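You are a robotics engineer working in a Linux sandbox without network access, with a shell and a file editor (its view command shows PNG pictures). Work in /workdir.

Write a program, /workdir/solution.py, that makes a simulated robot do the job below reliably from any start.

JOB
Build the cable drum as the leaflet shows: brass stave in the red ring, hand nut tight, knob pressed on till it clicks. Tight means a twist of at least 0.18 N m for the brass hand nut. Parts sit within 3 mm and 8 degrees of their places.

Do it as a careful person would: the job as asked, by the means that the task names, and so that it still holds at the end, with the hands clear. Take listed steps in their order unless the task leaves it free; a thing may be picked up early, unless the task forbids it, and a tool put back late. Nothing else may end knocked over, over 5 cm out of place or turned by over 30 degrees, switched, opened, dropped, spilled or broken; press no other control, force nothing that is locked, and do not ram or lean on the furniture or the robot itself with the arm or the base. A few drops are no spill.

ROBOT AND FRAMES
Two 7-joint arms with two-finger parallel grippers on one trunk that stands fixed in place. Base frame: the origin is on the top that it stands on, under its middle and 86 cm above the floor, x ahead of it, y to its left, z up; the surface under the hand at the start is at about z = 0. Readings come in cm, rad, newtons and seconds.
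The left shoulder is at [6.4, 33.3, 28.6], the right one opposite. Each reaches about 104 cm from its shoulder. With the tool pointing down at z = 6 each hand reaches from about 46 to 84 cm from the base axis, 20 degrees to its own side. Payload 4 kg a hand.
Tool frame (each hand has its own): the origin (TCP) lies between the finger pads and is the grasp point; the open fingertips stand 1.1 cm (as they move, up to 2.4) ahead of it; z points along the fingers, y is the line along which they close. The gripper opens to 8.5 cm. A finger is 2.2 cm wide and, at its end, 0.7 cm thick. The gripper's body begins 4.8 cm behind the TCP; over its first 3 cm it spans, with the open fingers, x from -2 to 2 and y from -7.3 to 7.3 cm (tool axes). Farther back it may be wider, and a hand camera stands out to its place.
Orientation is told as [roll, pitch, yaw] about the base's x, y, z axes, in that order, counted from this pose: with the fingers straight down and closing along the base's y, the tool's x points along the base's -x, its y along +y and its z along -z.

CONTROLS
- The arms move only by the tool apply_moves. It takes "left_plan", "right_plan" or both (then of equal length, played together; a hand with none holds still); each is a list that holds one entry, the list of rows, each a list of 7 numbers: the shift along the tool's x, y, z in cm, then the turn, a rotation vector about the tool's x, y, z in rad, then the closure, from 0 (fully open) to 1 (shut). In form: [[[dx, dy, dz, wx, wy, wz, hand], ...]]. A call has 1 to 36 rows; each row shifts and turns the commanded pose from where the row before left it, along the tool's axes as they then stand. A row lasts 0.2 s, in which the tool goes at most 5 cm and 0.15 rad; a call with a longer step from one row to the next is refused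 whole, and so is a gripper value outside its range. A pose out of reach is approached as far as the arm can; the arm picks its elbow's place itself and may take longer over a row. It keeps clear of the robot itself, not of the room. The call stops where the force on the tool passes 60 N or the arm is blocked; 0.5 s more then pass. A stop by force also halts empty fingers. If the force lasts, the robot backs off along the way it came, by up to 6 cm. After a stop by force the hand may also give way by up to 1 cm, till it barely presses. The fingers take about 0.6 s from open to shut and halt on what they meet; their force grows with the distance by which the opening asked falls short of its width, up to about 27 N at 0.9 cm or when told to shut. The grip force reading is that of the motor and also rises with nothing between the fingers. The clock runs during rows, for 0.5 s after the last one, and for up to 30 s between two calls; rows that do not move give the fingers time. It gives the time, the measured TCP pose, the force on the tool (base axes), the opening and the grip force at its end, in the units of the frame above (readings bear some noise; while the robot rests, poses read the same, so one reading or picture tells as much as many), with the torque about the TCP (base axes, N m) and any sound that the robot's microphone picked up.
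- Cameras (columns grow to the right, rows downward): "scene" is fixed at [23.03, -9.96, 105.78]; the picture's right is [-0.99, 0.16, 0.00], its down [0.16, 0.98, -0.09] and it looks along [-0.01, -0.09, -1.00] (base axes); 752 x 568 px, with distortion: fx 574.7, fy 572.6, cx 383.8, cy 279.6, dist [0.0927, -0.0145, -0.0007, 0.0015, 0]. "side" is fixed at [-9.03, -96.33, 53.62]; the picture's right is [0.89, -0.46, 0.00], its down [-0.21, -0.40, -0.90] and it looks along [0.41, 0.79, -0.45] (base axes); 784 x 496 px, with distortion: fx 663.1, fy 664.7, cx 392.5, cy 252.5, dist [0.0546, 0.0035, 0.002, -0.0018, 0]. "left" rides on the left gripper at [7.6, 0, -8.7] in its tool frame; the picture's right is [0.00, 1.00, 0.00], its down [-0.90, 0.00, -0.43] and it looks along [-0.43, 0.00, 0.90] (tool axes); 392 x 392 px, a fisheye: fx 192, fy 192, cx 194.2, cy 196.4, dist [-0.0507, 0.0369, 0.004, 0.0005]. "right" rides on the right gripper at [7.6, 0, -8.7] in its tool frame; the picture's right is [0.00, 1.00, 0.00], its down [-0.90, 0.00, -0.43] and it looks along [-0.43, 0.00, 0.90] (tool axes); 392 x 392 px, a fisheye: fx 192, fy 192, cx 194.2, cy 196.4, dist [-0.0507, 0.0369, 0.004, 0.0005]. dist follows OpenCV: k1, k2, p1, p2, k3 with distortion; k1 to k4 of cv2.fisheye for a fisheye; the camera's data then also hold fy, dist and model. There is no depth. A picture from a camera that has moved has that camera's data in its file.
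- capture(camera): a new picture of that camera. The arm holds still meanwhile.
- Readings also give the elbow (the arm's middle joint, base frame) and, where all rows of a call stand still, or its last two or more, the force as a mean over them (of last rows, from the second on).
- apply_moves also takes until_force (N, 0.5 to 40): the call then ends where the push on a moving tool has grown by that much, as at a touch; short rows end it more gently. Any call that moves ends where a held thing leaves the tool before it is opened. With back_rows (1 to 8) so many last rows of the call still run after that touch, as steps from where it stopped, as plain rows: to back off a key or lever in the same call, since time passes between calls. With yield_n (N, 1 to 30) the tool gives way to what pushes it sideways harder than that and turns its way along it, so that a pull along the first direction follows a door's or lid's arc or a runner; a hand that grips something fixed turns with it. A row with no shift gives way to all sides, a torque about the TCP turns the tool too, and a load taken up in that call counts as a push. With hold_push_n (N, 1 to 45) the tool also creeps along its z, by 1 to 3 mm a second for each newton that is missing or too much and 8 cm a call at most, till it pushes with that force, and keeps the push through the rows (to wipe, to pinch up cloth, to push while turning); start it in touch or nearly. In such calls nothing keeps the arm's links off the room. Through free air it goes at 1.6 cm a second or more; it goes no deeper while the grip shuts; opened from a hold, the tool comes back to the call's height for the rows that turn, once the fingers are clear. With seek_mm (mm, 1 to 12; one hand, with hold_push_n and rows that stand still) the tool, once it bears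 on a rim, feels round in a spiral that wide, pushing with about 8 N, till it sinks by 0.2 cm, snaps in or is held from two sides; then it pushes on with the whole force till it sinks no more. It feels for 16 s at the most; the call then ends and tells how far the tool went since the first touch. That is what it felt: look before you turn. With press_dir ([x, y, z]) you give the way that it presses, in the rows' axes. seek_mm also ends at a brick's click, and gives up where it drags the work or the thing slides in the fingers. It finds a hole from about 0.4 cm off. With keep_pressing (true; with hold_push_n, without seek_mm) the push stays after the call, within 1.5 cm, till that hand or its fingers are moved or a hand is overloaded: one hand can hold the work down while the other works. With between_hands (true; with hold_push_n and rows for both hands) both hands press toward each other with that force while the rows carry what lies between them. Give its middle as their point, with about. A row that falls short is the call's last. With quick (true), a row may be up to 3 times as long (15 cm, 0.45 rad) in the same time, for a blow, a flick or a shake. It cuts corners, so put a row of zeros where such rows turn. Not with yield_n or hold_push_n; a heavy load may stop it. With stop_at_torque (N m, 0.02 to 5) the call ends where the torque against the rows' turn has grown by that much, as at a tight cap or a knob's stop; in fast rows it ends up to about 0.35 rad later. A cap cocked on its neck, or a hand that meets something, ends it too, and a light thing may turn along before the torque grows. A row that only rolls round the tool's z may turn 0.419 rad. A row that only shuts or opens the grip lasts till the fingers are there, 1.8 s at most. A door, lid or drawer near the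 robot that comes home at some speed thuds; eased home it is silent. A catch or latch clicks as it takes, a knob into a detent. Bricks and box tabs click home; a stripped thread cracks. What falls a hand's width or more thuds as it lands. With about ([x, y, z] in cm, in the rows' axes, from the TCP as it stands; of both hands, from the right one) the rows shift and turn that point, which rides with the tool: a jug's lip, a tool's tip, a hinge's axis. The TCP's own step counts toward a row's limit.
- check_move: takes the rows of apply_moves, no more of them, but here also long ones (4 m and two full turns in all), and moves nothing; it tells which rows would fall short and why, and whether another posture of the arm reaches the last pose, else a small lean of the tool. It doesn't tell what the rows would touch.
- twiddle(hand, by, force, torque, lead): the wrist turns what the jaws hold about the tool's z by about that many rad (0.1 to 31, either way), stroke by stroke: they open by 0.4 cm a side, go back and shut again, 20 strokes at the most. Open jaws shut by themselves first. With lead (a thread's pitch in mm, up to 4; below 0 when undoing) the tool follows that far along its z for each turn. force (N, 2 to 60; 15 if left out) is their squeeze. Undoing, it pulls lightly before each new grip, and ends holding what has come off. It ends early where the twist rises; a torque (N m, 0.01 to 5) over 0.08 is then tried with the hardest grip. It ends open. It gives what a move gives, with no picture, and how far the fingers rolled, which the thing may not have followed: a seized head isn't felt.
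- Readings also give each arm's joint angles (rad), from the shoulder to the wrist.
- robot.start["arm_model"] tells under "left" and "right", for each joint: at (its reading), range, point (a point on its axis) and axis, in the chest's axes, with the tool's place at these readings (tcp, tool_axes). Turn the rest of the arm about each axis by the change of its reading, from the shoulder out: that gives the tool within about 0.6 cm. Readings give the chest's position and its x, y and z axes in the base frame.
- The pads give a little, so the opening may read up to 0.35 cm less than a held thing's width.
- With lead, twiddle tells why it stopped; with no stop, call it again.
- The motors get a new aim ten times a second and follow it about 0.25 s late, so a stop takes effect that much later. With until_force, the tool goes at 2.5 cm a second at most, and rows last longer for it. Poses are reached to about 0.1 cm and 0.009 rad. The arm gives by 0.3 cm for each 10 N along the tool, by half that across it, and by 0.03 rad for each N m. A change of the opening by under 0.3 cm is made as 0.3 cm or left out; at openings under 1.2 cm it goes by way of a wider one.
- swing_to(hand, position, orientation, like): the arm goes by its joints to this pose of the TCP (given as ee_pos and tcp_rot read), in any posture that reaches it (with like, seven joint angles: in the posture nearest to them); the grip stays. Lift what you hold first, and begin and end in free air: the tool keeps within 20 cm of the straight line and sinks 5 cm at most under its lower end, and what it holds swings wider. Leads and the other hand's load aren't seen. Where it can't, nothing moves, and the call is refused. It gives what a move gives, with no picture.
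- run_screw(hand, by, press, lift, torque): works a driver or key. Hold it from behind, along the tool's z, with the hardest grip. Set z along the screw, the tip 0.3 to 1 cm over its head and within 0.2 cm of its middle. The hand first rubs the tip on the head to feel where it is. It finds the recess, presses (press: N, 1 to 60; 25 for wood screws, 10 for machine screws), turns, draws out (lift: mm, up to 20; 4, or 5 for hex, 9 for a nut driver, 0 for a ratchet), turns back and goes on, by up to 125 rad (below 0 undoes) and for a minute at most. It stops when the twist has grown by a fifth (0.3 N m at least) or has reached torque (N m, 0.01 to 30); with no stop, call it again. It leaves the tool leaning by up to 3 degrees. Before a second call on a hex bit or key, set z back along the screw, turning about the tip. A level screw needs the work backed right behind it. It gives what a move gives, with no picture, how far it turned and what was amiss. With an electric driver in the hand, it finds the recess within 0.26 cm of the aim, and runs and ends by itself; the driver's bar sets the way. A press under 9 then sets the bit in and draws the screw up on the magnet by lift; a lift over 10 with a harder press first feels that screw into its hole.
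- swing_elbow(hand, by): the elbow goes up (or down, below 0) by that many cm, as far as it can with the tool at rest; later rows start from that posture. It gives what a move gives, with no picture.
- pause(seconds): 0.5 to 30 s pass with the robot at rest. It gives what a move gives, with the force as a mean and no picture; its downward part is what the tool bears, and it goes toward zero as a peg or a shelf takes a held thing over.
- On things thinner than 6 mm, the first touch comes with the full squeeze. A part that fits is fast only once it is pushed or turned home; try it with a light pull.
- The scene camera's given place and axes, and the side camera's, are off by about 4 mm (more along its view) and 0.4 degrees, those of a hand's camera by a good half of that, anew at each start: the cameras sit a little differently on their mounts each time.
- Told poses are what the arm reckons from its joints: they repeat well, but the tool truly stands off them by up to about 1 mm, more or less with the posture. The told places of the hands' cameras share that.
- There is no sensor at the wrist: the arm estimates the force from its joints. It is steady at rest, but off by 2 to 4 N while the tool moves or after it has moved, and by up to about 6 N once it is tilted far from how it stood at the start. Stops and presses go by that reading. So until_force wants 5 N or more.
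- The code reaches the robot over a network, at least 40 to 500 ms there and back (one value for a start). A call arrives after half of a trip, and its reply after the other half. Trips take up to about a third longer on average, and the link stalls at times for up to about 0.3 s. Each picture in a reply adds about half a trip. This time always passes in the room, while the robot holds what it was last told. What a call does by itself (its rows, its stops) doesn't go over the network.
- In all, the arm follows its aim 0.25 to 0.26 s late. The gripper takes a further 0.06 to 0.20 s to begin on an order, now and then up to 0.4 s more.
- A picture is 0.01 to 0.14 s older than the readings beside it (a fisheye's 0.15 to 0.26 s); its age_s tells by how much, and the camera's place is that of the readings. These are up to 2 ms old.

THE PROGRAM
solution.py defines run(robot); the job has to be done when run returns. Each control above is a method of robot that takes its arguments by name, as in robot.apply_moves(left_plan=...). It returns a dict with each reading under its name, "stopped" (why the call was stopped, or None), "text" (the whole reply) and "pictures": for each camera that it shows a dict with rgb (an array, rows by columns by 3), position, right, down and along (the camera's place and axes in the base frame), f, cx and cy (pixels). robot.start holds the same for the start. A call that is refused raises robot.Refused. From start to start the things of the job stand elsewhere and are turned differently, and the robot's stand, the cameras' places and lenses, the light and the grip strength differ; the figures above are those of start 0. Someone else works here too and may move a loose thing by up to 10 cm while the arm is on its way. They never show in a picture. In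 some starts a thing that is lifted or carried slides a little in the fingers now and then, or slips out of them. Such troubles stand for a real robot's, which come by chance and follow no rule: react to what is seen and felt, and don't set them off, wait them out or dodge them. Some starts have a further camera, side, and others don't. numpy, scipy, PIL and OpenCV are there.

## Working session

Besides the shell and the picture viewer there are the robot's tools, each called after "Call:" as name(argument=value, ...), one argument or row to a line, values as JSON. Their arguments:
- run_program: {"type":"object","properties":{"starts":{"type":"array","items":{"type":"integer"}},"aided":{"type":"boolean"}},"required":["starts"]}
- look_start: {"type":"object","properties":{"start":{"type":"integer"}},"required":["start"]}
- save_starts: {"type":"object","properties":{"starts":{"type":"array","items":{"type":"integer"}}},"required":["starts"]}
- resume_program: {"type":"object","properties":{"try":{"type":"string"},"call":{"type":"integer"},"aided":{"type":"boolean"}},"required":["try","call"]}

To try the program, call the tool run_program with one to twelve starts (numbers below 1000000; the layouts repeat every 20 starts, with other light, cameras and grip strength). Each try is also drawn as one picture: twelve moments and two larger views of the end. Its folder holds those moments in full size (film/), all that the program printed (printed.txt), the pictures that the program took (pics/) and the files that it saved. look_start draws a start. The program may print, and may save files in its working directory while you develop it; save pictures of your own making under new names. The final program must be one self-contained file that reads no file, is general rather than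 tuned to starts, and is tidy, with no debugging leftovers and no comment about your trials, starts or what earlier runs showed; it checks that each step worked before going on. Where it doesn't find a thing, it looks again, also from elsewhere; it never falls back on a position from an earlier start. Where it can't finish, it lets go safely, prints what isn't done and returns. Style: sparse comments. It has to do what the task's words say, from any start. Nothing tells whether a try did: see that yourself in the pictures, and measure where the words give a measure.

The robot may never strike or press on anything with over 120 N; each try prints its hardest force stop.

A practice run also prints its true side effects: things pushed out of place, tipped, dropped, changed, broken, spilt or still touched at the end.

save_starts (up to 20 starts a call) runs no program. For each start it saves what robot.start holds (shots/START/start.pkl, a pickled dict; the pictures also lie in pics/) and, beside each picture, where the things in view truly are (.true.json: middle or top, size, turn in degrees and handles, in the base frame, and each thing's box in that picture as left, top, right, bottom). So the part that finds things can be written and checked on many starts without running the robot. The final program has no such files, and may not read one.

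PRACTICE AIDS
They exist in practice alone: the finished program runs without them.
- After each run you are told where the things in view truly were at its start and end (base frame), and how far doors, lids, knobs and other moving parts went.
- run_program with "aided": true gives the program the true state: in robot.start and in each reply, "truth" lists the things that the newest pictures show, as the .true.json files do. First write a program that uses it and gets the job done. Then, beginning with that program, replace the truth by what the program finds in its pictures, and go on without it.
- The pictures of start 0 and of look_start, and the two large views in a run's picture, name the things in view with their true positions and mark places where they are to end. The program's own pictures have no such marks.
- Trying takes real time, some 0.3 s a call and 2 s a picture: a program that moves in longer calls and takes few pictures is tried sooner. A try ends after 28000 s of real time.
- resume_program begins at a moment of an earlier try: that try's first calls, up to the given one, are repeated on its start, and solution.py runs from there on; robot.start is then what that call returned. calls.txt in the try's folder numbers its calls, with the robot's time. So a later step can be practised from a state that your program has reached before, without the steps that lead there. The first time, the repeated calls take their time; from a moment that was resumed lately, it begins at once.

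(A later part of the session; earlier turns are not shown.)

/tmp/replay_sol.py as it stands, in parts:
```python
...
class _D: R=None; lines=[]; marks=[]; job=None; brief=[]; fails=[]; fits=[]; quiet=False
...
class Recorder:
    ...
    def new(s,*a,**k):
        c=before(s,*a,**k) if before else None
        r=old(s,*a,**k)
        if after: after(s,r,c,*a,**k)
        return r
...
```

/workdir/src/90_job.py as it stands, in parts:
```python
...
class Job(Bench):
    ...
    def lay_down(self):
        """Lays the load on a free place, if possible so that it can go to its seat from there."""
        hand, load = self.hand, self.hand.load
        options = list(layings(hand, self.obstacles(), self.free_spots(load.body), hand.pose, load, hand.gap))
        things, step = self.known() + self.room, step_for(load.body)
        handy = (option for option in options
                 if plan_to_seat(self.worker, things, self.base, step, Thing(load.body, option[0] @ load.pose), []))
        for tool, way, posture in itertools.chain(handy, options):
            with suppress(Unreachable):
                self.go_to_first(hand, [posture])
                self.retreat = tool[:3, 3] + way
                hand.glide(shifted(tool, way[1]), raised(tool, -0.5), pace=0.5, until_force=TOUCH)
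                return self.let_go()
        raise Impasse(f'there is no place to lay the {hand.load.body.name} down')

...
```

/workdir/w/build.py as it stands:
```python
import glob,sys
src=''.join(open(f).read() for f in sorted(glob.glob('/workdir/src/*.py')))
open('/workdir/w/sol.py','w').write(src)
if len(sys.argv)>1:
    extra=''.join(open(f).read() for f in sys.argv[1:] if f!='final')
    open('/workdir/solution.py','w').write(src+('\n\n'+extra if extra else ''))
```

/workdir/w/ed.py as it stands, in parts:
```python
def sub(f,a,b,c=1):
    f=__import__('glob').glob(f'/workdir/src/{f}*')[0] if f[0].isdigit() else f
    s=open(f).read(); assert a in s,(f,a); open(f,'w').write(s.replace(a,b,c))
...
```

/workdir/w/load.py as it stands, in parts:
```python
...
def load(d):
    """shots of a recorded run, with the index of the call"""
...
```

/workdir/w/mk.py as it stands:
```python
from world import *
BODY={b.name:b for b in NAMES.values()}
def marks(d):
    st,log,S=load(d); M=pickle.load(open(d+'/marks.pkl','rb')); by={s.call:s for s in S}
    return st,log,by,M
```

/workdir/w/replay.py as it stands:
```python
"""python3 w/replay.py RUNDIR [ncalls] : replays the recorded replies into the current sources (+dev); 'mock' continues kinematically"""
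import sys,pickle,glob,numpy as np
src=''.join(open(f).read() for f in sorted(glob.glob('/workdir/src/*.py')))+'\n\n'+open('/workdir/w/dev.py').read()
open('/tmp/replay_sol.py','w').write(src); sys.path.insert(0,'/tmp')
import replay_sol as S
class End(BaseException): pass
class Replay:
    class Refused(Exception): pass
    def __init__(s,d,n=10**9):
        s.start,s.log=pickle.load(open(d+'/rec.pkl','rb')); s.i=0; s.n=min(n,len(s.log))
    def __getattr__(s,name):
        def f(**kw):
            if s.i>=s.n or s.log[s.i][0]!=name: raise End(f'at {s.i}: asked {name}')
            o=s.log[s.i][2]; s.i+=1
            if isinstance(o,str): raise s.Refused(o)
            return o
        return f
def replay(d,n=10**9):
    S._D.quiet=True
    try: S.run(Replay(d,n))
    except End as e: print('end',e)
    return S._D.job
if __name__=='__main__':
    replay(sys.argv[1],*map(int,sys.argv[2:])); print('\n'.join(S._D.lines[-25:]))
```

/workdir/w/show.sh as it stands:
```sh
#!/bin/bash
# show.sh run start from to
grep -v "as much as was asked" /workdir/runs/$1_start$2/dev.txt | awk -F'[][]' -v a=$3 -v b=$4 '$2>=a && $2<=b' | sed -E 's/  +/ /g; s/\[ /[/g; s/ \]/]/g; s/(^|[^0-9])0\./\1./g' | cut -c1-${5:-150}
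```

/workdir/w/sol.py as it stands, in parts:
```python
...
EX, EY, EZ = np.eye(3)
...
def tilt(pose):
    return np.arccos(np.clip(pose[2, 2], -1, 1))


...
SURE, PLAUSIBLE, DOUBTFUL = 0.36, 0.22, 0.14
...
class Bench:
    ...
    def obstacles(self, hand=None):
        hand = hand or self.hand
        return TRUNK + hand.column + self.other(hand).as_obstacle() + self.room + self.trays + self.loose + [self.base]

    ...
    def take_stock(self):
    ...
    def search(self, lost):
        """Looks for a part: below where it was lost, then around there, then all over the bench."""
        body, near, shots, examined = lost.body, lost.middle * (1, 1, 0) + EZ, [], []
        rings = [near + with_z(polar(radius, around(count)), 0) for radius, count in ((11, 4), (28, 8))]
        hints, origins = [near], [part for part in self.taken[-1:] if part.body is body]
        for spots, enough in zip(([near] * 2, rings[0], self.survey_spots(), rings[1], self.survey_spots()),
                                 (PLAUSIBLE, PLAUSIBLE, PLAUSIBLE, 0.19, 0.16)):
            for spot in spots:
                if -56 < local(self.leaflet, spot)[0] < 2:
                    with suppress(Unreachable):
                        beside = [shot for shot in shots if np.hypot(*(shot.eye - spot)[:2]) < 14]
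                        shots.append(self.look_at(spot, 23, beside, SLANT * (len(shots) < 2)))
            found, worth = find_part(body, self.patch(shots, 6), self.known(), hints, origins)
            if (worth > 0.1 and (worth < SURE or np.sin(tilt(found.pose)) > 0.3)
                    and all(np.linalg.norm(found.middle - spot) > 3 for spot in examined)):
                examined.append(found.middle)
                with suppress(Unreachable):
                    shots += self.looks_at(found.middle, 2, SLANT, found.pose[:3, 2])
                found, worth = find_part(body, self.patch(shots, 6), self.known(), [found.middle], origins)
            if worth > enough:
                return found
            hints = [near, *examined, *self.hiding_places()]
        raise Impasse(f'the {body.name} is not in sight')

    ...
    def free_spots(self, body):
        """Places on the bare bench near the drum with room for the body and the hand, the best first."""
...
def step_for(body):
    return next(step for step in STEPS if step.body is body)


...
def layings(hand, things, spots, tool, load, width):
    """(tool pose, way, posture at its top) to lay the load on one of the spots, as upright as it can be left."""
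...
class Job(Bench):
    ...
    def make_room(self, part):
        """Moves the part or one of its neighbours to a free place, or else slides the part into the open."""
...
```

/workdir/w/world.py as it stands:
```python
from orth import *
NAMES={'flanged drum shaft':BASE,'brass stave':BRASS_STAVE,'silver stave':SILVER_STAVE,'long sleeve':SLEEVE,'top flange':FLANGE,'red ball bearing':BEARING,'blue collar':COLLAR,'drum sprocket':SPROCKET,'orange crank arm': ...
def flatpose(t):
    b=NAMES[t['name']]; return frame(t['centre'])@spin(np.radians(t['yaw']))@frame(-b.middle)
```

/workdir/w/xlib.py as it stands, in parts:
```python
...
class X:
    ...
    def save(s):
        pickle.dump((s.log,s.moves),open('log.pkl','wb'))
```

Call:
run_program(
  starts=[0,2,4,7,9,13,16,19],
  aided=true,
)

```text
start 0: the program ran to its end; ended at 110 s after 42 calls; force stops 0; side effects: none; picture: runs/022_start0/film.png
truly, at the start (base frame, cm): flanged drum shaft middle [32.2, -15.1, 7.4], turned 31.0 degrees; brass stave middle [28.6, 4.5, 4.5], turned -90.0 degrees; silver stave middle [28.6, -1.3, 4.5], turned -90.0 degrees; silver stave middle [22.6, 10.3, 4.5], turned -90.0 degrees; silver stave middle [22.6, 4.5, 4.5], turned -90.0 degrees; silver stave middle [22.6, -1.3, 4.5], turned -90.0 degrees; silver stave middle [28.6, 10.3, 4.5], turned -90.0 degrees; long sleeve middle [22.6, -30.7, 3.5], turned -90.0 degrees; top flange middle [38.1, 4.5, 2.1], turned -90.0 degrees; red ball bearing middle [26.1, -47.4, 0.5], turned 111.0 degrees; blue collar middle [22.5, -36.1, 1.7], turned 70.0 degrees; drum sprocket middle [29.1, -33.5, 1.7], turned -90.0 degrees; orange crank arm middle [37.1, -49.9, 1.5], turned 47.0 degrees; thick washer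 middle [29.1, -42.0, 2.0], turned -90.0 degrees; brass hand nut middle [35.6, -40.5, 1.8], turned 90.0 degrees; black crank knob middle [40.2, -29.1, 2.8], turned 59.0 degrees
truly, at the end (base frame, cm): flanged drum shaft middle [25.6, -18.8, 7.4], turned 30.0 degrees; brass stave middle [28.6, 4.5, 4.5], turned -90.0 degrees; silver stave middle [28.6, -1.3, 4.5], turned -90.0 degrees; silver stave middle [22.6, 10.3, 4.5], turned -90.0 degrees; silver stave middle [22.6, 4.5, 4.5], turned -90.0 degrees; silver stave middle [22.6, -1.3, 4.5], turned -90.0 degrees; silver stave middle [28.6, 10.3, 4.5], turned -90.0 degrees; long sleeve middle [22.6, -30.7, 3.5], turned -90.0 degrees; top flange middle [38.1, 4.5, 2.1], turned -90.0 degrees; red ball bearing middle [26.1, -47.4, 0.5], turned 111.0 degrees; blue collar middle [22.5, -36.1, 1.7], turned 70.0 degrees; drum sprocket middle [29.1, -33.5, 1.7], turned -90.0 degrees; orange crank arm middle [37.1, -49.9, 1.5], turned 47.0 degrees; thick washer middle [29.1, -42.0, 2.0], turned -90.0 degrees; brass hand nut middle [35.6, -40.5, 1.8], turned 90.0 degrees; black crank knob middle [40.2, -29.1, 2.8], turned 59.0 degrees
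378, in run
    try: _run(R)
         ~~~~^^^
  File "solution.py", line 2393, in _test
    j.make_room([p for p in j.loose if p.body is body][-1]); part=j.search(j.lost); j.lost=None; j.loose.insert(0,part)
    ~~~~~~~~~~~^^^^^^^^^^^^^^^^^^^^^^^^^^^^^^^^^^^^^^^^^^^^
  File "solution.py", line 2309, in new
    r=old(s,*a,**k)
  File "solution.py", line 1982, in make_room
    self.take(thing, plan)
    ~~~~~~~~~^^^^^^^^^^^^^
  File "solution.py", line 2309, in new
    r=old(s,*a,**k)
  File "solution.py", line 1910, in take
    part = self.close_in(part, plan)
  File "solution.py", line 1889, in close_in
    raise Trouble('the drum has been moved')
<run_path>.Trouble: the drum has been moved

4 notes; 
calls 42 sim 109.2 real 340 robot 281

start 2: the program ran to its end; ended at 374 s after 126 calls; force stops 0; side effects: none; picture: runs/022_start2/film.png
truly, at the start (base frame, cm): flanged drum shaft middle [32.6, 28.6, 7.4], turned -130.0 degrees; brass stave middle [51.3, 40.1, 4.5], turned -128.0 degrees; silver stave middle [47.8, 35.5, 4.5], turned -128.0 degrees; silver stave middle [50.1, 48.3, 4.5], turned -128.0 degrees; silver stave middle [46.6, 43.8, 4.5], turned -128.0 degrees; silver stave middle [43.0, 39.2, 4.5], turned -128.0 degrees; silver stave middle [54.9, 44.7, 4.5], turned -128.0 degrees; long sleeve middle [23.0, 26.8, 1.3], turned -11.0 degrees; top flange middle [58.3, 24.8, 2.1], turned 144.0 degrees; red ball bearing middle [17.9, 15.3, 1.5], turned -137.0 degrees; blue collar middle [12.5, 8.9, 1.7], turned -160.0 degrees; drum sprocket middle [30.1, 14.3, 1.7], turned 138.0 degrees; orange crank arm middle [23.2, -3.0, 2.5], turned 66.0 degrees; thick washer middle [18.4, 6.8, 2.0], turned -137.0 degrees; brass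 hand nut middle [12.9, -0.2, 0.8], turned -78.0 degrees; black crank knob middle [37.3, 7.6, 2.8], turned -25.0 degrees
truly, at the end (base frame, cm): flanged drum shaft middle [32.6, 28.6, 7.4], turned -130.0 degrees; brass stave middle [51.3, 40.1, 4.5], turned -128.0 degrees; silver stave middle [47.8, 35.5, 4.5], turned -128.0 degrees; silver stave middle [50.1, 48.3, 4.5], turned -128.0 degrees; silver stave middle [46.6, 43.8, 4.5], turned -128.0 degrees; silver stave middle [34.6, 50.7, 0.7], turned 9.0 degrees; silver stave middle [54.9, 44.7, 4.5], turned -128.0 degrees; long sleeve middle [23.0, 26.8, 1.3], turned -11.0 degrees; top flange middle [58.3, 24.8, 2.1], turned 144.0 degrees; red ball bearing middle [17.9, 15.3, 1.5], turned -137.0 degrees; blue collar middle [12.5, 8.9, 1.7], turned -160.0 degrees; drum sprocket middle [30.1, 14.3, 1.7], turned 138.0 degrees; orange crank arm middle [23.2, -3.0, 2.5], turned 66.0 degrees; thick washer middle [18.4, 6.8, 2.0], turned -137.0 degrees; brass hand nut middle [12.9, -0.2, 0.8], turned -78.0 degrees; black crank knob middle [37.3, 7.6, 2.8], turned -25.0 degrees
silver stave angle 0 lean 0 asked [-2.5  6.5] went [-2.3  6.4] F [[-1.9, 0.3, -0.5], [1.0, -2.3, 6.0]]
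the silver stave is not where it was
silver stave angle 0.8 lean 45 asked [-6.5  2.6] went [ 2.2 -6.7] F [[-0.6, 1.7, -1.7], [-0.6, 1.7, -1.6]]
recount 49 s []
5 notes; 
calls 126 sim 374.3 real 1201 robot 1010

start 4: the program ran to its end; ended at 415 s after 144 calls; force stops 0; side effects: none; picture: runs/022_start4/film.png
truly, at the start (base frame, cm): flanged drum shaft middle [35.4, 28.1, 7.4], turned -126.0 degrees; brass stave middle [49.8, 42.4, 4.5], turned -126.0 degrees; silver stave middle [46.4, 37.7, 4.5], turned -126.0 degrees; silver stave middle [48.3, 50.6, 4.5], turned -126.0 degrees; silver stave middle [44.9, 45.9, 4.5], turned -126.0 degrees; silver stave middle [41.5, 41.2, 4.5], turned -126.0 degrees; silver stave middle [53.2, 47.1, 4.5], turned -126.0 degrees; long sleeve middle [21.6, 19.6, 3.5], turned -133.0 degrees; top flange middle [57.5, 36.8, 2.1], turned -126.0 degrees; red ball bearing middle [21.1, -0.9, 1.3], turned 70.0 degrees; blue collar middle [32.3, 1.3, 1.7], turned 85.0 degrees; drum sprocket middle [24.4, 13.1, 1.7], turned -133.0 degrees; orange crank arm middle [15.5, 17.2, 2.5], turned 132.0 degrees; thick washer middle [18.6, 6.9, 2.0], turned -133.0 degrees; brass hand nut middle [11.7, 1.0, 0.8], turned -174.0 degrees; black crank knob middle [40.1, 16.0, 1.5], turned -83.0 degrees
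truly, at the end (base frame, cm): flanged drum shaft middle [35.4, 28.1, 7.4], turned -126.0 degrees; brass stave middle [49.8, 42.4, 4.5], turned -126.0 degrees; silver stave middle [46.4, 37.7, 4.5], turned -126.0 degrees; silver stave middle [48.3, 50.6, 4.5], turned -126.0 degrees; silver stave middle [44.9, 45.9, 4.5], turned -126.0 degrees; silver stave middle [45.5, 19.3, 0.7], turned -37.0 degrees; silver stave middle [53.2, 47.1, 4.5], turned -126.0 degrees; long sleeve middle [21.6, 19.6, 3.5], turned -133.0 degrees; top flange middle [57.5, 36.8, 2.1], turned -126.0 degrees; red ball bearing middle [21.1, -0.9, 1.3], turned 70.0 degrees; blue collar middle [32.3, 1.3, 1.7], turned 85.0 degrees; drum sprocket middle [24.4, 13.1, 1.7], turned -133.0 degrees; orange crank arm middle [15.5, 17.2, 2.5], turned 132.0 degrees; thick washer middle [18.6, 6.9, 2.0], turned -133.0 degrees; brass hand nut middle [11.7, 1.0, 0.8], turned -174.0 degrees; black crank knob middle [40.1, 16.0, 1.5], turned -83.0 degrees
silver stave angle 0 lean 0 asked [-4.2 -5.6] went [-4.1 -5.6] F [[2.1, -1.8, 1.0], [2.9, 1.7, 6.3]]
silver stave angle 0.8 lean 45 asked [-1.   6.9] went [0.2 2.6] F [[-0.4, -1.5, 1.5], [0.4, -1.0, 1.8]]
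recount 45 s []
5 notes; 
calls 144 sim 414.6 real 1323 robot 1155

start 7: the program ran to its end; ended at 128 s after 56 calls; force stops 0; side effects: none; picture: runs/022_start7/film.png
truly, at the start (base frame, cm): flanged drum shaft middle [30.5, -15.9, 7.4], turned -178.0 degrees; brass stave middle [30.7, 3.7, 4.5], turned -92.0 degrees; silver stave middle [30.5, -2.1, 4.5], turned -92.0 degrees; silver stave middle [24.9, 9.7, 4.5], turned -92.0 degrees; silver stave middle [24.7, 3.9, 4.5], turned -92.0 degrees; silver stave middle [24.5, -1.9, 4.5], turned -92.0 degrees; silver stave middle [30.9, 9.5, 4.5], turned -92.0 degrees; long sleeve middle [23.4, -26.5, 1.3], turned -170.0 degrees; top flange middle [40.2, 3.4, 2.1], turned -92.0 degrees; red ball bearing middle [19.5, -46.4, 1.5], turned -53.0 degrees; blue collar middle [34.7, -48.1, 1.2], turned -119.0 degrees; drum sprocket middle [22.6, -37.9, 1.7], turned 170.0 degrees; orange crank arm middle [40.5, -42.5, 2.9], turned -48.0 degrees; thick washer middle [27.8, -44.5, 2.0], turned -79.0 degrees; brass hand nut middle [26.4, -50.3, 0.8], turned -137.0 degrees; black crank knob middle [26.5, -25.7, 1.5], turned 10.0 degrees
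truly, at the end (base frame, cm): flanged drum shaft middle [30.5, -15.9, 7.4], turned -178.0 degrees; brass stave middle [30.7, 3.7, 4.5], turned -92.0 degrees; silver stave middle [30.5, -2.1, 4.5], turned -92.0 degrees; silver stave middle [24.9, 9.7, 4.5], turned -92.0 degrees; silver stave middle [24.7, 3.9, 4.5], turned -92.0 degrees; silver stave middle [28.0, -1.1, 2.7], turned -78.0 degrees; silver stave middle [30.9, 9.5, 4.5], turned -92.0 degrees; long sleeve middle [23.4, -26.5, 1.3], turned -170.0 degrees; top flange middle [40.2, 3.4, 2.1], turned -92.0 degrees; red ball bearing middle [19.5, -46.4, 1.5], turned -53.0 degrees; blue collar middle [34.7, -48.1, 1.2], turned -119.0 degrees; drum sprocket middle [22.6, -37.9, 1.7], turned 170.0 degrees; orange crank arm middle [40.5, -42.5, 2.9], turned -48.0 degrees; thick washer middle [27.8, -44.5, 2.0], turned -79.0 degrees; brass hand nut middle [26.4, -50.3, 0.8], turned -137.0 degrees; black crank knob middle [26.5, -25.7, 1.5], turned 10.0 degrees
[-1]); part=j.search(j.lost); j.lost=None; j.loose.insert(0,part)
    ~~~~~~~~~~~^^^^^^^^^^^^^^^^^^^^^^^^^^^^^^^^^^^^^^^^^^^^
  File "solution.py", line 2309, in new
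    r=old(s,*a,**k)
  File "solution.py", line 1982, in make_room
    self.take(thing, plan)
    ~~~~~~~~~^^^^^^^^^^^^^
  File "solution.py", line 2309, in new
    r=old(s,*a,**k)
  File "solution.py", line 1926, in take
    self.back_off()
    ~~~~~~~~~~~~~^^
  File "solution.py", line 1936, in back_off
    raise Trouble(f'the hand was stopped on its way up: {stopped}')
<run_path>.Trouble: the hand was stopped on its way up: stopped in row 7 (right hand): the held thing left the tool; the commanded pose is now the measured one

3 notes; 
calls 56 sim 127.5 real 403 robot 308

start 9: the program ran to its end; ended at 109 s after 43 calls; force stops 0; side effects: drum washer is still touched; picture: runs/022_start9/film.png
truly, at the start (base frame, cm): flanged drum shaft middle [34.0, 28.0, 7.4], turned 82.0 degrees; brass stave middle [49.8, 41.7, 4.5], turned -133.0 degrees; silver stave middle [45.9, 37.5, 4.5], turned -133.0 degrees; silver stave middle [49.3, 50.1, 4.5], turned -133.0 degrees; silver stave middle [45.4, 45.8, 4.5], turned -133.0 degrees; silver stave middle [41.5, 41.5, 4.5], turned -133.0 degrees; silver stave middle [53.7, 46.0, 4.5], turned -133.0 degrees; long sleeve middle [22.6, 18.9, 3.5], turned -135.0 degrees; top flange middle [57.7, 24.5, 1.9], turned -42.0 degrees; red ball bearing middle [18.5, 14.8, 1.5], turned -135.0 degrees; blue collar middle [33.3, -3.4, 1.3], turned 39.0 degrees; drum sprocket middle [25.2, 12.3, 1.7], turned -135.0 degrees; orange crank arm middle [18.2, -1.5, 1.5], turned -64.0 degrees; thick washer middle [19.2, 6.3, 2.0], turned -135.0 degrees; brass hand nut middle [29.0, 5.5, 1.8], turned -132.0 degrees; black crank knob middle [36.5, 7.2, 2.8], turned -32.0 degrees
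truly, at the end (base frame, cm): flanged drum shaft middle [34.0, 28.0, 7.4], turned 82.0 degrees; brass stave middle [49.8, 41.7, 4.5], turned -133.0 degrees; silver stave middle [45.9, 37.5, 4.5], turned -133.0 degrees; silver stave middle [49.3, 50.1, 4.5], turned -133.0 degrees; silver stave middle [45.4, 45.8, 4.5], turned -133.0 degrees; silver stave middle [41.5, 41.5, 4.5], turned -133.0 degrees; silver stave middle [53.7, 46.0, 4.5], turned -133.0 degrees; long sleeve middle [22.6, 18.9, 3.5], turned -135.0 degrees; top flange middle [57.7, 24.5, 1.9], turned -42.0 degrees; red ball bearing middle [18.5, 14.8, 1.5], turned -135.0 degrees; blue collar middle [33.3, -3.4, 1.3], turned 39.0 degrees; drum sprocket middle [25.2, 12.3, 1.7], turned -135.0 degrees; orange crank arm middle [18.2, -1.5, 1.5], turned -64.0 degrees; thick washer middle [19.2, 6.2, 11.3], turned -135.0 degrees; brass hand nut middle [29.0, 5.5, 1.8], turned -132.0 degrees; black crank knob middle [36.5, 7.2, 2.8], turned -32.0 degrees
Traceback (most recent call last):
  File "solution.py", line 2378, in run
    try: _run(R)
         ~~~~^^^
  File "solution.py", line 2393, in _test
    j.make_room([p for p in j.loose if p.body is body][-1]); part=j.search(j.lost); j.lost=None; j.loose.insert(0,part)
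    ~~~~~~~~~~~^^^^^^^^^^^^^^^^^^^^^^^^^^^^^^^^^^^^^^^^^^^^
  File "solution.py", line 2309, in new
    r=old(s,*a,**k)
  File "solution.py", line 1983, in make_room
    return self.lay_down()
           ~~~~~~~~~~~~~^^
  File "solution.py", line 1958, in lay_down
    raise Impasse(f'there is no place to lay the {hand.load.body.name} down')
<run_path>.Impasse: there is no place to lay the washer down

2 notes; 
calls 43 sim 108.5 real 363 robot 285

start 13: the program ran to its end; ended at 305 s after 125 calls; force stops 0; side effects: none; picture: runs/022_start13/film.png
truly, at the start (base frame, cm): flanged drum shaft middle [36.1, 26.7, 7.4], turned 146.0 degrees; brass stave middle [50.2, 39.6, 4.5], turned -135.0 degrees; silver stave middle [46.0, 35.5, 4.5], turned -135.0 degrees; silver stave middle [50.1, 47.9, 4.5], turned -135.0 degrees; silver stave middle [45.9, 43.9, 4.5], turned -135.0 degrees; silver stave middle [41.8, 39.8, 4.5], turned -135.0 degrees; silver stave middle [54.3, 43.7, 4.5], turned -135.0 degrees; long sleeve middle [27.0, 23.9, 1.3], turned 136.0 degrees; top flange middle [58.9, 24.8, 2.1], turned -54.0 degrees; red ball bearing middle [12.7, 11.8, 1.5], turned -49.0 degrees; blue collar middle [12.3, 3.1, 0.7], turned -43.0 degrees; drum sprocket middle [25.2, 12.3, 1.7], turned -135.0 degrees; orange crank arm middle [33.0, 1.8, 3.3], turned -135.0 degrees; thick washer middle [19.2, 6.3, 2.0], turned -135.0 degrees; brass hand nut middle [28.3, -4.5, 1.8], turned -163.0 degrees; black crank knob middle [33.2, 19.5, 1.8], turned 134.0 degrees
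truly, at the end (base frame, cm): flanged drum shaft middle [36.1, 26.7, 7.4], turned 146.0 degrees; brass stave middle [50.2, 39.6, 4.5], turned -135.0 degrees; silver stave middle [46.0, 35.5, 4.5], turned -135.0 degrees; silver stave middle [50.1, 47.9, 4.5], turned -135.0 degrees; silver stave middle [45.9, 43.9, 4.5], turned -135.0 degrees; silver stave middle [41.8, 39.8, 4.5], turned -135.0 degrees; silver stave middle [54.3, 43.7, 4.5], turned -135.0 degrees; long sleeve middle [27.0, 23.9, 1.3], turned 136.0 degrees; top flange middle [58.9, 24.8, 2.1], turned -54.0 degrees; red ball bearing middle [12.6, 11.8, 1.5], turned -49.0 degrees; blue collar middle [12.3, 3.1, 0.7], turned -43.0 degrees; drum sprocket middle [25.2, 12.3, 1.7], turned -135.0 degrees; orange crank arm middle [33.0, 1.8, 3.3], turned -135.0 degrees; thick washer middle [41.2, 12.7, 0.2], turned 19.0 degrees; brass hand nut middle [28.3, -4.5, 1.8], turned -163.0 degrees; black crank knob middle [33.2, 19.5, 1.8], turned 134.0 degrees
washer angle 0 lean 0 asked [-6.  -3.5] went [-5.2 -3.2] F [[-0.3, 0.6, -0.3], [1.6, 1.8, 4.9]]
washer angle 0.8 lean 45 asked [-1.  -6.9] went [-1.  -6.3] F [[2.3, 1.1, 0.7], [2.4, 4.1, 6.0]]
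recount 34 s []
5 notes; 
calls 125 sim 304.7 real 979 robot 865

start 16: the program ran to its end; ended at 419 s after 150 calls; force stops 0; side effects: none; picture: runs/022_start16/film.png
truly, at the start (base frame, cm): flanged drum shaft middle [38.0, 25.4, 7.4], turned 67.0 degrees; brass stave middle [50.7, 42.0, 4.5], turned -138.0 degrees; silver stave middle [46.3, 38.1, 4.5], turned -138.0 degrees; silver stave middle [51.0, 50.4, 4.5], turned -138.0 degrees; silver stave middle [46.7, 46.5, 4.5], turned -138.0 degrees; silver stave middle [42.3, 42.6, 4.5], turned -138.0 degrees; silver stave middle [55.0, 45.9, 4.5], turned -138.0 degrees; long sleeve middle [28.7, 17.1, 3.5], turned -17.0 degrees; top flange middle [61.3, 28.1, 1.9], turned 35.0 degrees; red ball bearing middle [15.7, 17.6, 1.3], turned 90.0 degrees; blue collar middle [34.2, 1.5, 1.7], turned 134.0 degrees; drum sprocket middle [25.2, 12.3, 1.7], turned -135.0 degrees; orange crank arm middle [19.3, -3.6, 2.0], turned -129.0 degrees; thick washer middle [19.2, 6.3, 2.0], turned -135.0 degrees; brass hand nut middle [24.7, -6.6, 0.8], turned 75.0 degrees; black crank knob middle [40.2, 14.9, 1.4], turned -60.0 degrees
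truly, at the end (base frame, cm): flanged drum shaft middle [38.0, 25.4, 7.4], turned 67.0 degrees; brass stave middle [50.7, 42.0, 4.5], turned -138.0 degrees; silver stave middle [46.3, 38.1, 4.5], turned -138.0 degrees; silver stave middle [51.0, 50.4, 4.5], turned -138.0 degrees; silver stave middle [46.7, 46.5, 4.5], turned -138.0 degrees; silver stave middle [29.6, 62.8, 0.7], turned -168.0 degrees; silver stave middle [55.0, 45.9, 4.5], turned -138.0 degrees; long sleeve middle [28.7, 17.1, 3.5], turned -17.0 degrees; top flange middle [61.3, 28.1, 1.9], turned 35.0 degrees; red ball bearing middle [15.7, 17.6, 1.3], turned 90.0 degrees; blue collar middle [34.2, 1.5, 1.7], turned 134.0 degrees; drum sprocket middle [25.2, 12.3, 1.7], turned -135.0 degrees; orange crank arm middle [19.3, -3.6, 2.0], turned -129.0 degrees; thick washer middle [19.2, 6.3, 2.0], turned -135.0 degrees; brass hand nut middle [24.7, -6.6, 0.8], turned 75.0 degrees; black crank knob middle [40.2, 14.9, 1.4], turned -60.0 degrees
silver stave angle 0 lean 45 asked [-1.4  6.9] went [-1.5  6.8] F [[0.1, 0.4, 1.6], [-0.6, -3.1, 8.9]]
silver stave angle 0.8 lean 0 asked [-5.8  3.9] went [  4.9 -35.7] F [[-0.5, 0.2, 0.8], [1.8, -0.8, 6.7]]
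recount 56 s []
5 notes; 
calls 150 sim 418.4 real 1295 robot 1105

start 19: the program ran to its end; ended at 363 s after 141 calls; force stops 0; side effects: none; picture: runs/022_start19/film.png
truly, at the start (base frame, cm): flanged drum shaft middle [37.6, 25.3, 7.4], turned 23.0 degrees; brass stave middle [49.0, 42.4, 4.5], turned -138.0 degrees; silver stave middle [44.7, 38.5, 4.5], turned -138.0 degrees; silver stave middle [49.3, 50.7, 4.5], turned -138.0 degrees; silver stave middle [45.0, 46.9, 4.5], turned -138.0 degrees; silver stave middle [40.7, 43.0, 4.5], turned -138.0 degrees; silver stave middle [53.3, 46.3, 4.5], turned -138.0 degrees; long sleeve middle [27.6, 23.7, 1.3], turned 135.0 degrees; top flange middle [55.3, 35.3, 2.1], turned -138.0 degrees; red ball bearing middle [12.3, 1.5, 0.5], turned -52.0 degrees; blue collar middle [9.2, 11.2, 1.3], turned -170.0 degrees; drum sprocket middle [30.3, 14.3, 1.7], turned -139.0 degrees; orange crank arm middle [22.1, 9.2, 2.5], turned -169.0 degrees; thick washer middle [19.2, 6.3, 2.0], turned -135.0 degrees; brass hand nut middle [18.4, -2.1, 0.8], turned 23.0 degrees; black crank knob middle [40.0, 16.4, 1.5], turned 5.0 degrees
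truly, at the end (base frame, cm): flanged drum shaft middle [37.6, 25.3, 7.4], turned 23.0 degrees; brass stave middle [49.0, 42.4, 4.5], turned -138.0 degrees; silver stave middle [44.7, 38.5, 4.5], turned -138.0 degrees; silver stave middle [49.3, 50.7, 4.5], turned -138.0 degrees; silver stave middle [45.0, 46.9, 4.5], turned -138.0 degrees; silver stave middle [40.7, 43.0, 4.5], turned -138.0 degrees; silver stave middle [53.3, 46.3, 4.5], turned -138.0 degrees; long sleeve middle [27.6, 23.7, 1.3], turned 135.0 degrees; top flange middle [55.3, 35.3, 2.1], turned -138.0 degrees; red ball bearing middle [12.3, 1.5, 0.5], turned -52.0 degrees; blue collar middle [9.2, 11.2, 1.3], turned -170.0 degrees; drum sprocket middle [30.3, 14.3, 1.7], turned -139.0 degrees; orange crank arm middle [22.1, 9.2, 2.5], turned -169.0 degrees; thick washer middle [19.2, 6.3, 2.0], turned -135.0 degrees; brass hand nut middle [18.4, -2.1, 0.8], turned 23.0 degrees; black crank knob middle [35.5, 53.3, 1.6], turned -125.0 degrees
knob angle 0 lean 45 asked [-6.5 -2.7] went [-0.5 -0.2] F [[1.3, -1.8, 2.0], [1.9, -0.5, 1.3]]
knob angle 0.8 lean 0 asked [2.5 6.6] went [0.9 2.4] F [[1.4, 0.0, -0.5], [1.7, -0.6, -0.8]]
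recount 34 s []
5 notes; 
calls 141 sim 362.5 real 1118 robot 992
```

```bash
cd /workdir && w/show.sh 022 2 36 126 | grep -v "^\[3[0-9]\] find" | head -40; echo; w/show.sh 022 9 30 50 | tail -8; echo; w/show.sh 022 16 50 150 | head -30
```

```text
[38] part d [. .02 -.] merit .29 sup .45 | err [-.05 .04 -.] tilt .0/0
[42] held gap 1.36
[54] find silver stave .34 [34.57 50.92 .7] | err [-.03 -.08 -.] tilt 90.0/90 2
[60] find silver stave .33 [34.67 50.95 .69] | err [.07 -.05 -.01] tilt 90.0/90 4
[60] FOUND silver stave [34.67 50.95 .69] from [34.79 50.43 2.28] | err [.07 -.05 -.01] tilt 90.0/90
[64] part d [-.17 .01 .] merit .32 sup .43 | err [-.1 -.04 -.01] tilt 90.0/90
[67] part d [.06 -.03 .] merit .36 sup .51 | err [-.04 -.07 -.01] tilt 90.0/90
[77] find silver stave .32 [32.31 57.34 .7] | err [.01 -.06 .] tilt 90.0/90 2
[83] find silver stave .32 [32.37 57.37 .7] | err [.07 -.03 -.] tilt 90.0/90 4
[83] FOUND silver stave [32.37 57.37 .7] from [32.02 57.45 .69] | err [.07 -.03 -.] tilt 90.0/90
[87] part d [.03 .08 -.] merit .31 sup .53 | err [.11 .05 -.] tilt 90.0/90
[90] TROUBLE the silver stave is not where it was (merit .02 gap 2.0)
[98] find silver stave .35 [34.55 50.71 .7] | err [-.05 .01 .] tilt 90.0/90 2
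[104] find silver stave .34 [34.61 50.69 .7] | err [.01 -.01 .] tilt 90.0/90 4
[104] FOUND silver stave [34.61 50.69 .7] from [32.37 57.37 .7] | err [.01 -.01 .] tilt 90.0/90
[107] part d [-.05 -.07 -.] merit .52 sup .66 | err [-.09 -.01 .] tilt .0/0
[110] part d [-.01 -.05 -.] merit .51 sup .53 | err [-.09 -.03 -.05] tilt .0/0 dyaw -.2
[113] part d [-.03 -.01 -.] merit .66 sup .80 | err [-.07 .1 -.02] tilt .0/0
[116] part d [-.04 .02 -.] merit .42 sup .61 | err [-.05 .08 .] tilt .0/0
[119] part d [-.05 -.02 -.] merit .47 sup .58 | err [.01 .04 -.] tilt .0/0
[122] part d [-.04 .03 .] merit .44 sup .67 | err [-.14 .03 -.05] tilt .0/0 dyaw .4
[125] part d [.05 -.08 -.] merit .37 sup .47 | err [-.06 -.02 -.01] tilt .0/0

[32] stock done; hand left mount [.13 .28 .13] t 65.9
[32] MAKE ROOM washer
[32] TAKE washer [19.14 6.27 2.] tilt 0 cost 1.2 lean 15 w 2.6/4.4 left t 65.9
[36] part d [.01 -.01 -.] merit .49 sup .69 | err [-.04 -.04 .] tilt .0/0
[39] part d [.08 -.04 -.] merit .32 sup .52 | err [.04 -.07 .] tilt .0/0
[43] held gap 2.49
[43] TROUBLE there is no place to lay the washer down (merit .32 gap 2.49)
[43] Traceback (most recent call last):

[50] part d [-.01 -.06 -.] merit .32 sup .48 | err [.03 .11 -.] tilt .0/0
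[54] held gap 1.41
[66] find silver stave .27 [35.28 51.94 .7] | err [.08 .14 .] tilt 90.0/90 2
[72] find silver stave .29 [35.25 51.91 .7] | err [.05 .11 -.] tilt 90.0/90 4
[72] FOUND silver stave [35.25 51.91 .7] from [35.4 51.28 2.33] | err [.05 .11 -.] tilt 90.0/90
[77] part d [.21 -.01 .] merit .28 sup .54 | err [.26 .09 -.] tilt 90.0/90
[80] part d [-.09 -. -.] merit .28 sup .41 | err [.17 .09 -.] tilt 90.0/90
[91] find silver stave .24 [33.81 58.71 .7] | err [.01 .11 -.] tilt 90.0/90 2
[97] find silver stave .28 [33.8 58.74 .7] | err [-. .14 .] tilt 90.0/90 4
[97] FOUND silver stave [33.8 58.74 .7] from [34.01 58.76 .7] | err [-. .14 .] tilt 90.0/90
[101] part d [.03 -.04 -.] merit .27 sup .47 | err [.03 .11 .] tilt 90.0/90
[104] part d [-.06 .01 -.] merit .31 sup .44 | err [-.03 .11 .] tilt 90.0/90
[114] find silver stave .25 [38.34 44.92 1.75] | err [-8.36 -1.58 -2.75] tilt 54.3/0 2
[120] find silver stave .21 [29.42 62.97 .7] | err [-.18 .17 -.] tilt 90.0/90 4
[126] find silver stave .37 [38.7 23.09 4.57] | err [-7.6 -15.01 .07] tilt .0/0 6
[126] FOUND silver stave [38.7 23.09 4.57] from [27.95 62.61 .7] | err [-7.6 -15.01 .07] tilt .0/0
[130] part d [-.01 -.02 .] merit .59 sup .81 | err [.05 . .] tilt .0/0
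[133] part d [. .05 -.01] merit .59 sup .66 | err [.18 .04 -.07] tilt 8.5/8 dyaw -.1
[137] part d [-.05 -.01 -.] merit .51 sup .78 | err [.12 .07 -.02] tilt .0/0
[140] part d [.07 -.03 -.] merit .34 sup .46 | err [.16 -. .02] tilt 30.4/31
[143] part d [-.04 -.19 -.] merit .52 sup .60 | err [.06 . -.] tilt .0/0
[146] part d [-. . .] merit .38 sup .48 | err [.06 .05 -.05] tilt .0/0 dyaw .3
[149] part d [-.02 -.01 -.] merit .50 sup .67 | err [.08 .06 -.] tilt .0/0
```

```bash
cd /workdir && ls runs/022_start2/pics | grep png | tr '\n' ' '; echo; ls runs/022_start16/pics | grep png | tr '\n' ' '; cat w/p2.py | head -30; sed -n 84,92p runs/022_start2/calls.txt
```

```text
000_left.png 000_right.png 000_scene.png 000_side.png 007_left.png 011_left.png 014_left.png 020_left.png 024_left.png 028_left.png 032_left.png 037_left.png 040_left.png 046_left.png 050_left.png 067_left.png 070_left.png 074_left.png 078_left.png 083_left.png 086_left.png 095_left.png 098_left.png 102_left.png 105_left.png 110_left.png 113_left.png 119_left.png 122_left.png 126_left.png 129_left.png 133_left.png 136_left.png 139_left.png 142_left.png 145_left.png 149_left.png 152_left.png 
000_left.png 000_right.png 000_scene.png 000_side.png 007_left.png 011_left.png 015_left.png 020_left.png 024_left.png 028_left.png 031_left.png 035_left.png 039_left.png 043_left.png 047_left.png 051_left.png 056_left.png 061_left.png 065_left.png 081_left.png 084_left.png 088_left.png 092_left.png 098_left.png 101_left.png 111_left.png 114_left.png 118_left.png 121_left.png 126_left.png 129_left.png 137_left.png 140_left.png 144_left.png 147_left.png 151_left.png 154_left.png 159_left.png 162_left.png 166_left.png 169_left.png 172_left.png 176_left.png 179_left.png from mk import *
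# p2.py "[(run,start,[calls])]": overlay of the marks made at these calls
rows=[]
for r,s,calls in eval(sys.argv[1]):
    st,log,by,M=marks(f'runs/{r:03d}_start{s}'); ims=[]
    for c in calls:
        ms=[m for m in M if m[1]==c-1 and m[0]!='drum']; m=ms[-1]; sh=by[c-1]; sh.mount.pose=m[2]; nm,pose=m[3][0]; b=BODY[nm]; at=carry(pose,b.middle)
        size=300; cc=sh.project(at); k=size/2/((b.reach+1.5)*192/np.linalg.norm(sh.eye-at))
        A=np.array([[k,0,size/2-k*cc[0]],[0,k,size/2-k*cc[1]]]); im=np.ascontiguousarray(cv2.warpAffine(sh.rgb,A,(size,size),flags=cv2.INTER_CUBIC)); raw=im.copy()
        for u in sh.outline(b,pose)[1]*k+A[:,2]: cv2.circle(im,tuple(int(x) for x in u),1,(0,255,0),-1)
        cv2.putText(im,f'{s}:{c} {m[0]}',(3,14),0,.5,(255,255,0),1); ims+=[raw,im]
    while len(ims)<6: ims.append(np.zeros((300,300,3),np.uint8))
    rows.append(np.hstack(ims))
cv2.imwrite('pics/v.png',np.vstack(rows)[...,::-1])
84 264.2 s apply_moves
85 270.0 s swing_to
86 271.4 s pause
87 271.8 s capture
88 275.9 s apply_moves
89 277.3 s pause
90 277.7 s capture
91 280.1 s apply_moves
92 282.4 s apply_moves
```

```bash
cd /workdir && python3 - <<'E'
from PIL import Image
A=['022_start2/pics/%03d_left.png'%i for i in (105,110,113,119)]
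B=['022_start16/pics/%03d_left.png'%i for i in (137,140,144,147)]
W=Image.new('RGB',(392*4,784))
for r,L in enumerate((A,B)):
    for c,f in enumerate(L): W.paste(Image.open('runs/'+f),(392*c,392*r))
W.save('pics/v.png')
E
python3 - <<'E'
import pickle
st,log=pickle.load(open('/workdir/runs/022_start2/rec.pkl','rb'))
for i in range(68,99):
    n,k,o=log[i]
    if n=='capture':
        print(i+1,[ (t['centre'],t['yaw']) for t in o['truth'] if t['name']=='silver stave' and t['centre'][2]<1], log[i-1][2]['left_ee_pos'])
E
```

```text
74 [([32.3, 57.4, 0.7], -157.0)] [29.06, 56.66, 15.54]
77 [([32.3, 57.4, 0.7], -157.0)] [32.85, 54.48, 15.51]
80 [([32.3, 57.4, 0.7], -157.0)] [33.11, 60.35, 15.27]
83 [([32.3, 57.4, 0.7], -157.0)] [37.24, 55.93, 14.61]
87 [([32.3, 57.4, 0.7], -157.0)] [33.27, 57.13, 14.4]
90 [([34.6, 50.7, 0.7], 9.0)] [33.25, 57.18, 7.04]
95 [([34.6, 50.7, 0.7], 9.0)] [35.96, 60.93, 14.94]
98 [([34.6, 50.7, 0.7], 9.0)] [33.66, 52.4, 14.93]
```

View /workdir/pics/v.png

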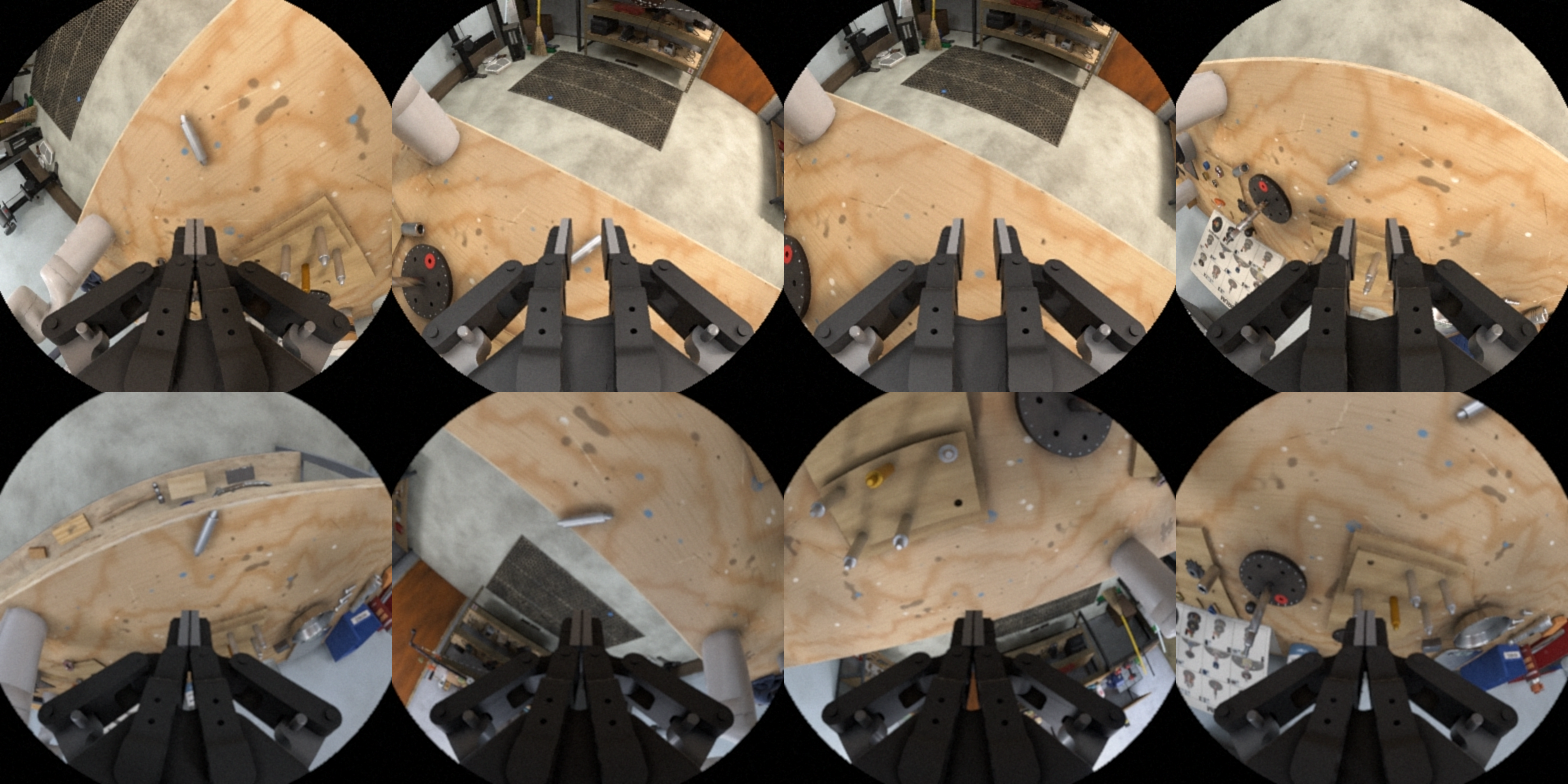

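```bash
cd /workdir && export OMP_NUM_THREADS=1 && cat > w/r1.py <<'E'
import sys; sys.path.insert(0,'w')
from replay import *
def _t(R):
    j=S.Job(R); j.take_stock(); S._D.step=S.step_for(S.WASHER)
    try: j.make_room([p for p in j.loose if p.body is S.WASHER][-1])
    except S.Trouble as t: print(t)
    h=j.hand; spots=j.free_spots(S.WASHER); print(spots,h.load.pose,h.gap)
    for up in (0,.1,.2,.5):
        print(up,len(list(S.layings(h,j.obstacles(),[s+up*S.EZ for s in spots],h.pose,h.load,h.gap))))
S._run=_t
replay('runs/022_start9')
print('\n'.join(S._D.lines[-5:]))
E
timeout 500 python3 w/r1.py; grep -n "LAYING_TILTS" src/*.py
```

```text
there is no place to lay the washer down
[array([44.95, 23.04,  0.  ]), array([37.69, 16.51,  0.  ]), array([36.7 , 53.78,  0.  ]), array([44.02, 16.78,  0.  ]), array([31.26, 53.78,  0.  ])] [[ 0.68 -0.68  0.26 -0.09]
 [-0.71 -0.71 -0.01  0.  ]
 [ 0.19 -0.18 -0.97  1.81]
 [ 0.    0.    0.    1.  ]] 2.49
0 0
0.1 8
0.2 16
0.5 16
[32] TAKE washer [19.14  6.27  2.  ] tilt 0 cost 1.2 lean 15 w 2.6/4.4 left t 65.9
[36]  part d [ 0.01 -0.01 -0.  ] merit 0.49 sup 0.69 | err [-0.04 -0.04  0.  ] tilt 0.0/0
[39]  part d [ 0.08 -0.04 -0.  ] merit 0.32 sup 0.52 | err [ 0.04 -0.07  0.  ] tilt 0.0/0
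[43]  held gap 2.49
[43] TROUBLE there is no place to lay the washer down (merit 0.32 gap 2.49)
src/20_parts.py:50:LAYING_TILTS = {KNOB: (0, 104), **dict.fromkeys(STAVES, (90, 70, 50)), **dict.fromkeys((NUT, BEARING), (0, 30, 90)),
src/80_grip.py:195:    for lean in np.radians(LAYING_TILTS.get(load.body, (0, 90))):
```

```bash
cd /workdir && export OMP_NUM_THREADS=1 && python3 - <<'E'
import sys; sys.path.insert(0,'w')
from ed import *
sub('90',"""        hand, load = self.hand, self.hand.load
        options = list(layings(hand, self.obstacles(), self.free_spots(load.body), hand.pose, load, hand.gap))
""","""        hand, load, spots = self.hand, self.hand.load, self.free_spots(self.hand.load.body)
        for height in (0.0, 0.3):
            spots = [spot + height * EZ for spot in spots]
            options = list(layings(hand, self.obstacles(), spots, hand.pose, load, hand.gap))
            if options:
                break
""")
sub('70',"""            if (worth > 0.1 and (worth < SURE or np.sin(tilt(found.pose)) > 0.3)
                    and all(np.linalg.norm(found.middle - spot) > 3 for spot in examined)):
""","""            plain = worth > SURE and np.sin(tilt(found.pose)) < 0.3 and np.linalg.norm(found.middle - near) < 10
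            if worth > 0.1 and not plain and all(np.linalg.norm(found.middle - spot) > 3 for spot in examined):
""")
E
sed -n '/def lay_down/,/def drag/p' src/90_job.py; python3 w/build.py; cat w/t9.py | head -50
```

```text
    def lay_down(self):
        """Lays the load on a free place, if possible so that it can go to its seat from there."""
        hand, load, spots = self.hand, self.hand.load, self.free_spots(self.hand.load.body)
        for height in (0.0, 0.3):
            spots = [spot + height * EZ for spot in spots]
            options = list(layings(hand, self.obstacles(), spots, hand.pose, load, hand.gap))
            if options:
                break
        things, step = self.known() + self.room, step_for(load.body)
        handy = (option for option in options
                 if plan_to_seat(self.worker, things, self.base, step, Thing(load.body, option[0] @ load.pose), []))
        for tool, way, posture in itertools.chain(handy, options):
            with suppress(Unreachable):
                self.go_to_first(hand, [posture])
                self.retreat = tool[:3, 3] + way
                hand.glide(shifted(tool, way[1]), raised(tool, -0.5), pace=0.5, until_force=TOUCH)
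                return self.let_go()
        raise Impasse(f'there is no place to lay the {hand.load.body.name} down')

    def drag(self, part, plan, shift):
from world import *
from mock import Mock
import time
from multiprocessing import Pool
R=pickle.load(open('w/found.pkl','rb'))
def setup(s):
    st,log,S=load(rundir(s)); m=Mock(s); m.r=dict(S[-1].r); b=Job(m); b.link.readings=m.r
    r=R[s]; b.set_room(r['leaflet']); b.base=Thing(BASE,CAL[s][1]); b.hand=b.worker=min(b.hands,key=lambda h:np.linalg.norm(h.arm.shoulder-b.base.middle))
    b.trays=[Thing(STAVE_TRAY,r['trays'][0]),Thing(SMALL_TRAY,r['trays'][1])]; b.shots=csurvey(s)
    b.loose=[Thing(x,r['trays'][0]@frame(a)) for x,a in RACK]+[Thing(x,r[x.name]) for x in (WASHER,FLANGE,CRANK,COLLAR,BEARING,NUT,SPROCKET,KNOB,SLEEVE) if x.name in r]
    return m,b
class Fake(Job):
    def look(s,camera=None): return type('S',(),dict(carrier=s.hand.pose))
    def calibrate(s,shots): pass
    def sight_part(s,part,shots): return part
    def sight_drum(s,*a): return True
    def drum_is_gone(s,*a): return False
    def sight_crank(s): s.looks_at(carry(s.base.pose@step_for(CRANK).seat,3*EX),2)
    def nip_up(s,o): return .4
    def touch_top(s,step): Job.touch_top(s,step); s.link.sounds+='snap'; return 0
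    def sight_load(s,*a): return 1
    def search(s,lost): body=lost.body; s.line+=f'->{s.lost.middle[:2].round()}t{np.degrees(tilt(s.lost.pose)):.0f}'; return Thing(body,raised(s.lost.pose,-lowest(body,s.lost.pose)))
    def on_its_seat(s,step): s.lost=None; s.seated.append(step); s.base=s.drum_with(s.seated); return True
    def check_staves(s): s.looks_at(s.base.pose[:3,3]+4*EZ,2,SLANT)
    def take(s,part,plan):
        g=plan.grip.poses[plan.turn]; s.line+=f' {part.body.name[:3]}{plan.cost:.0f}/{np.degrees(np.arctan2(g[2,0],-g[2,2])):.0f}'+('*' if s.hand is not s.worker else '')+('~' if np.hypot(*plan.way[5,:2])>2 else '')
        s.link.robot.width=plan.grip.width; Job.take(s,part,plan)
    def recover(s):
        Job.recover(s)
_ti=Trouble.__init__
B=[]
def _t(s,m):
    _ti(s,m)
    if 'no clear way' not in m: B[-1].line+=' !'+m
Trouble.__init__=_t
import sol; sol.hexagon_agrees=lambda *a:True
def job(s):
    m,b=setup(s); b.__class__=Fake; B.append(b); b.line=f'{s:2d}'; t0=time.time(); m.r['stopped']=None
    try:
        for st in STEPS:
            if len(sys.argv)>2 and st.body in (SILVER_STAVE,BRASS_STAVE): b.loose.remove([t for t in b.loose if t.body is st.body][0]); b.lost=None; b.on_its_seat(st); continue
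            b.install(st)
            if st.body is NUT: b.tighten(st)
            if st.body is KNOB: b.press_on(st)
    except Trouble as e: b.line+=f' FAIL {e}'
    print(b.line,f'{time.time()-t0:.0f}s sim {m.t:.0f}',flush=True)
if __name__=='__main__':
    ss=eval(sys.argv[1]) if len(sys.argv)>1 else range(20)
    with Pool(2) as p: p.map(job,ss,1)
```

```bash
cd /workdir && export OMP_NUM_THREADS=1 && timeout 500 python3 w/t9.py "[0,9]" x; python3 w/build.py w/dev.py && cp -r src src_023
```

```text
 0 sle3/30 top4/30 bea4/15 col4/30 spr4/15 cra3/0 was4/-15 han1/0 kno1/0 52s sim 257
 9 sle2/30 top3/45 bea4/15 col6/45 spr3/15 cra5/0 was3/15 han1/0 kno1/0 55s sim 256
```

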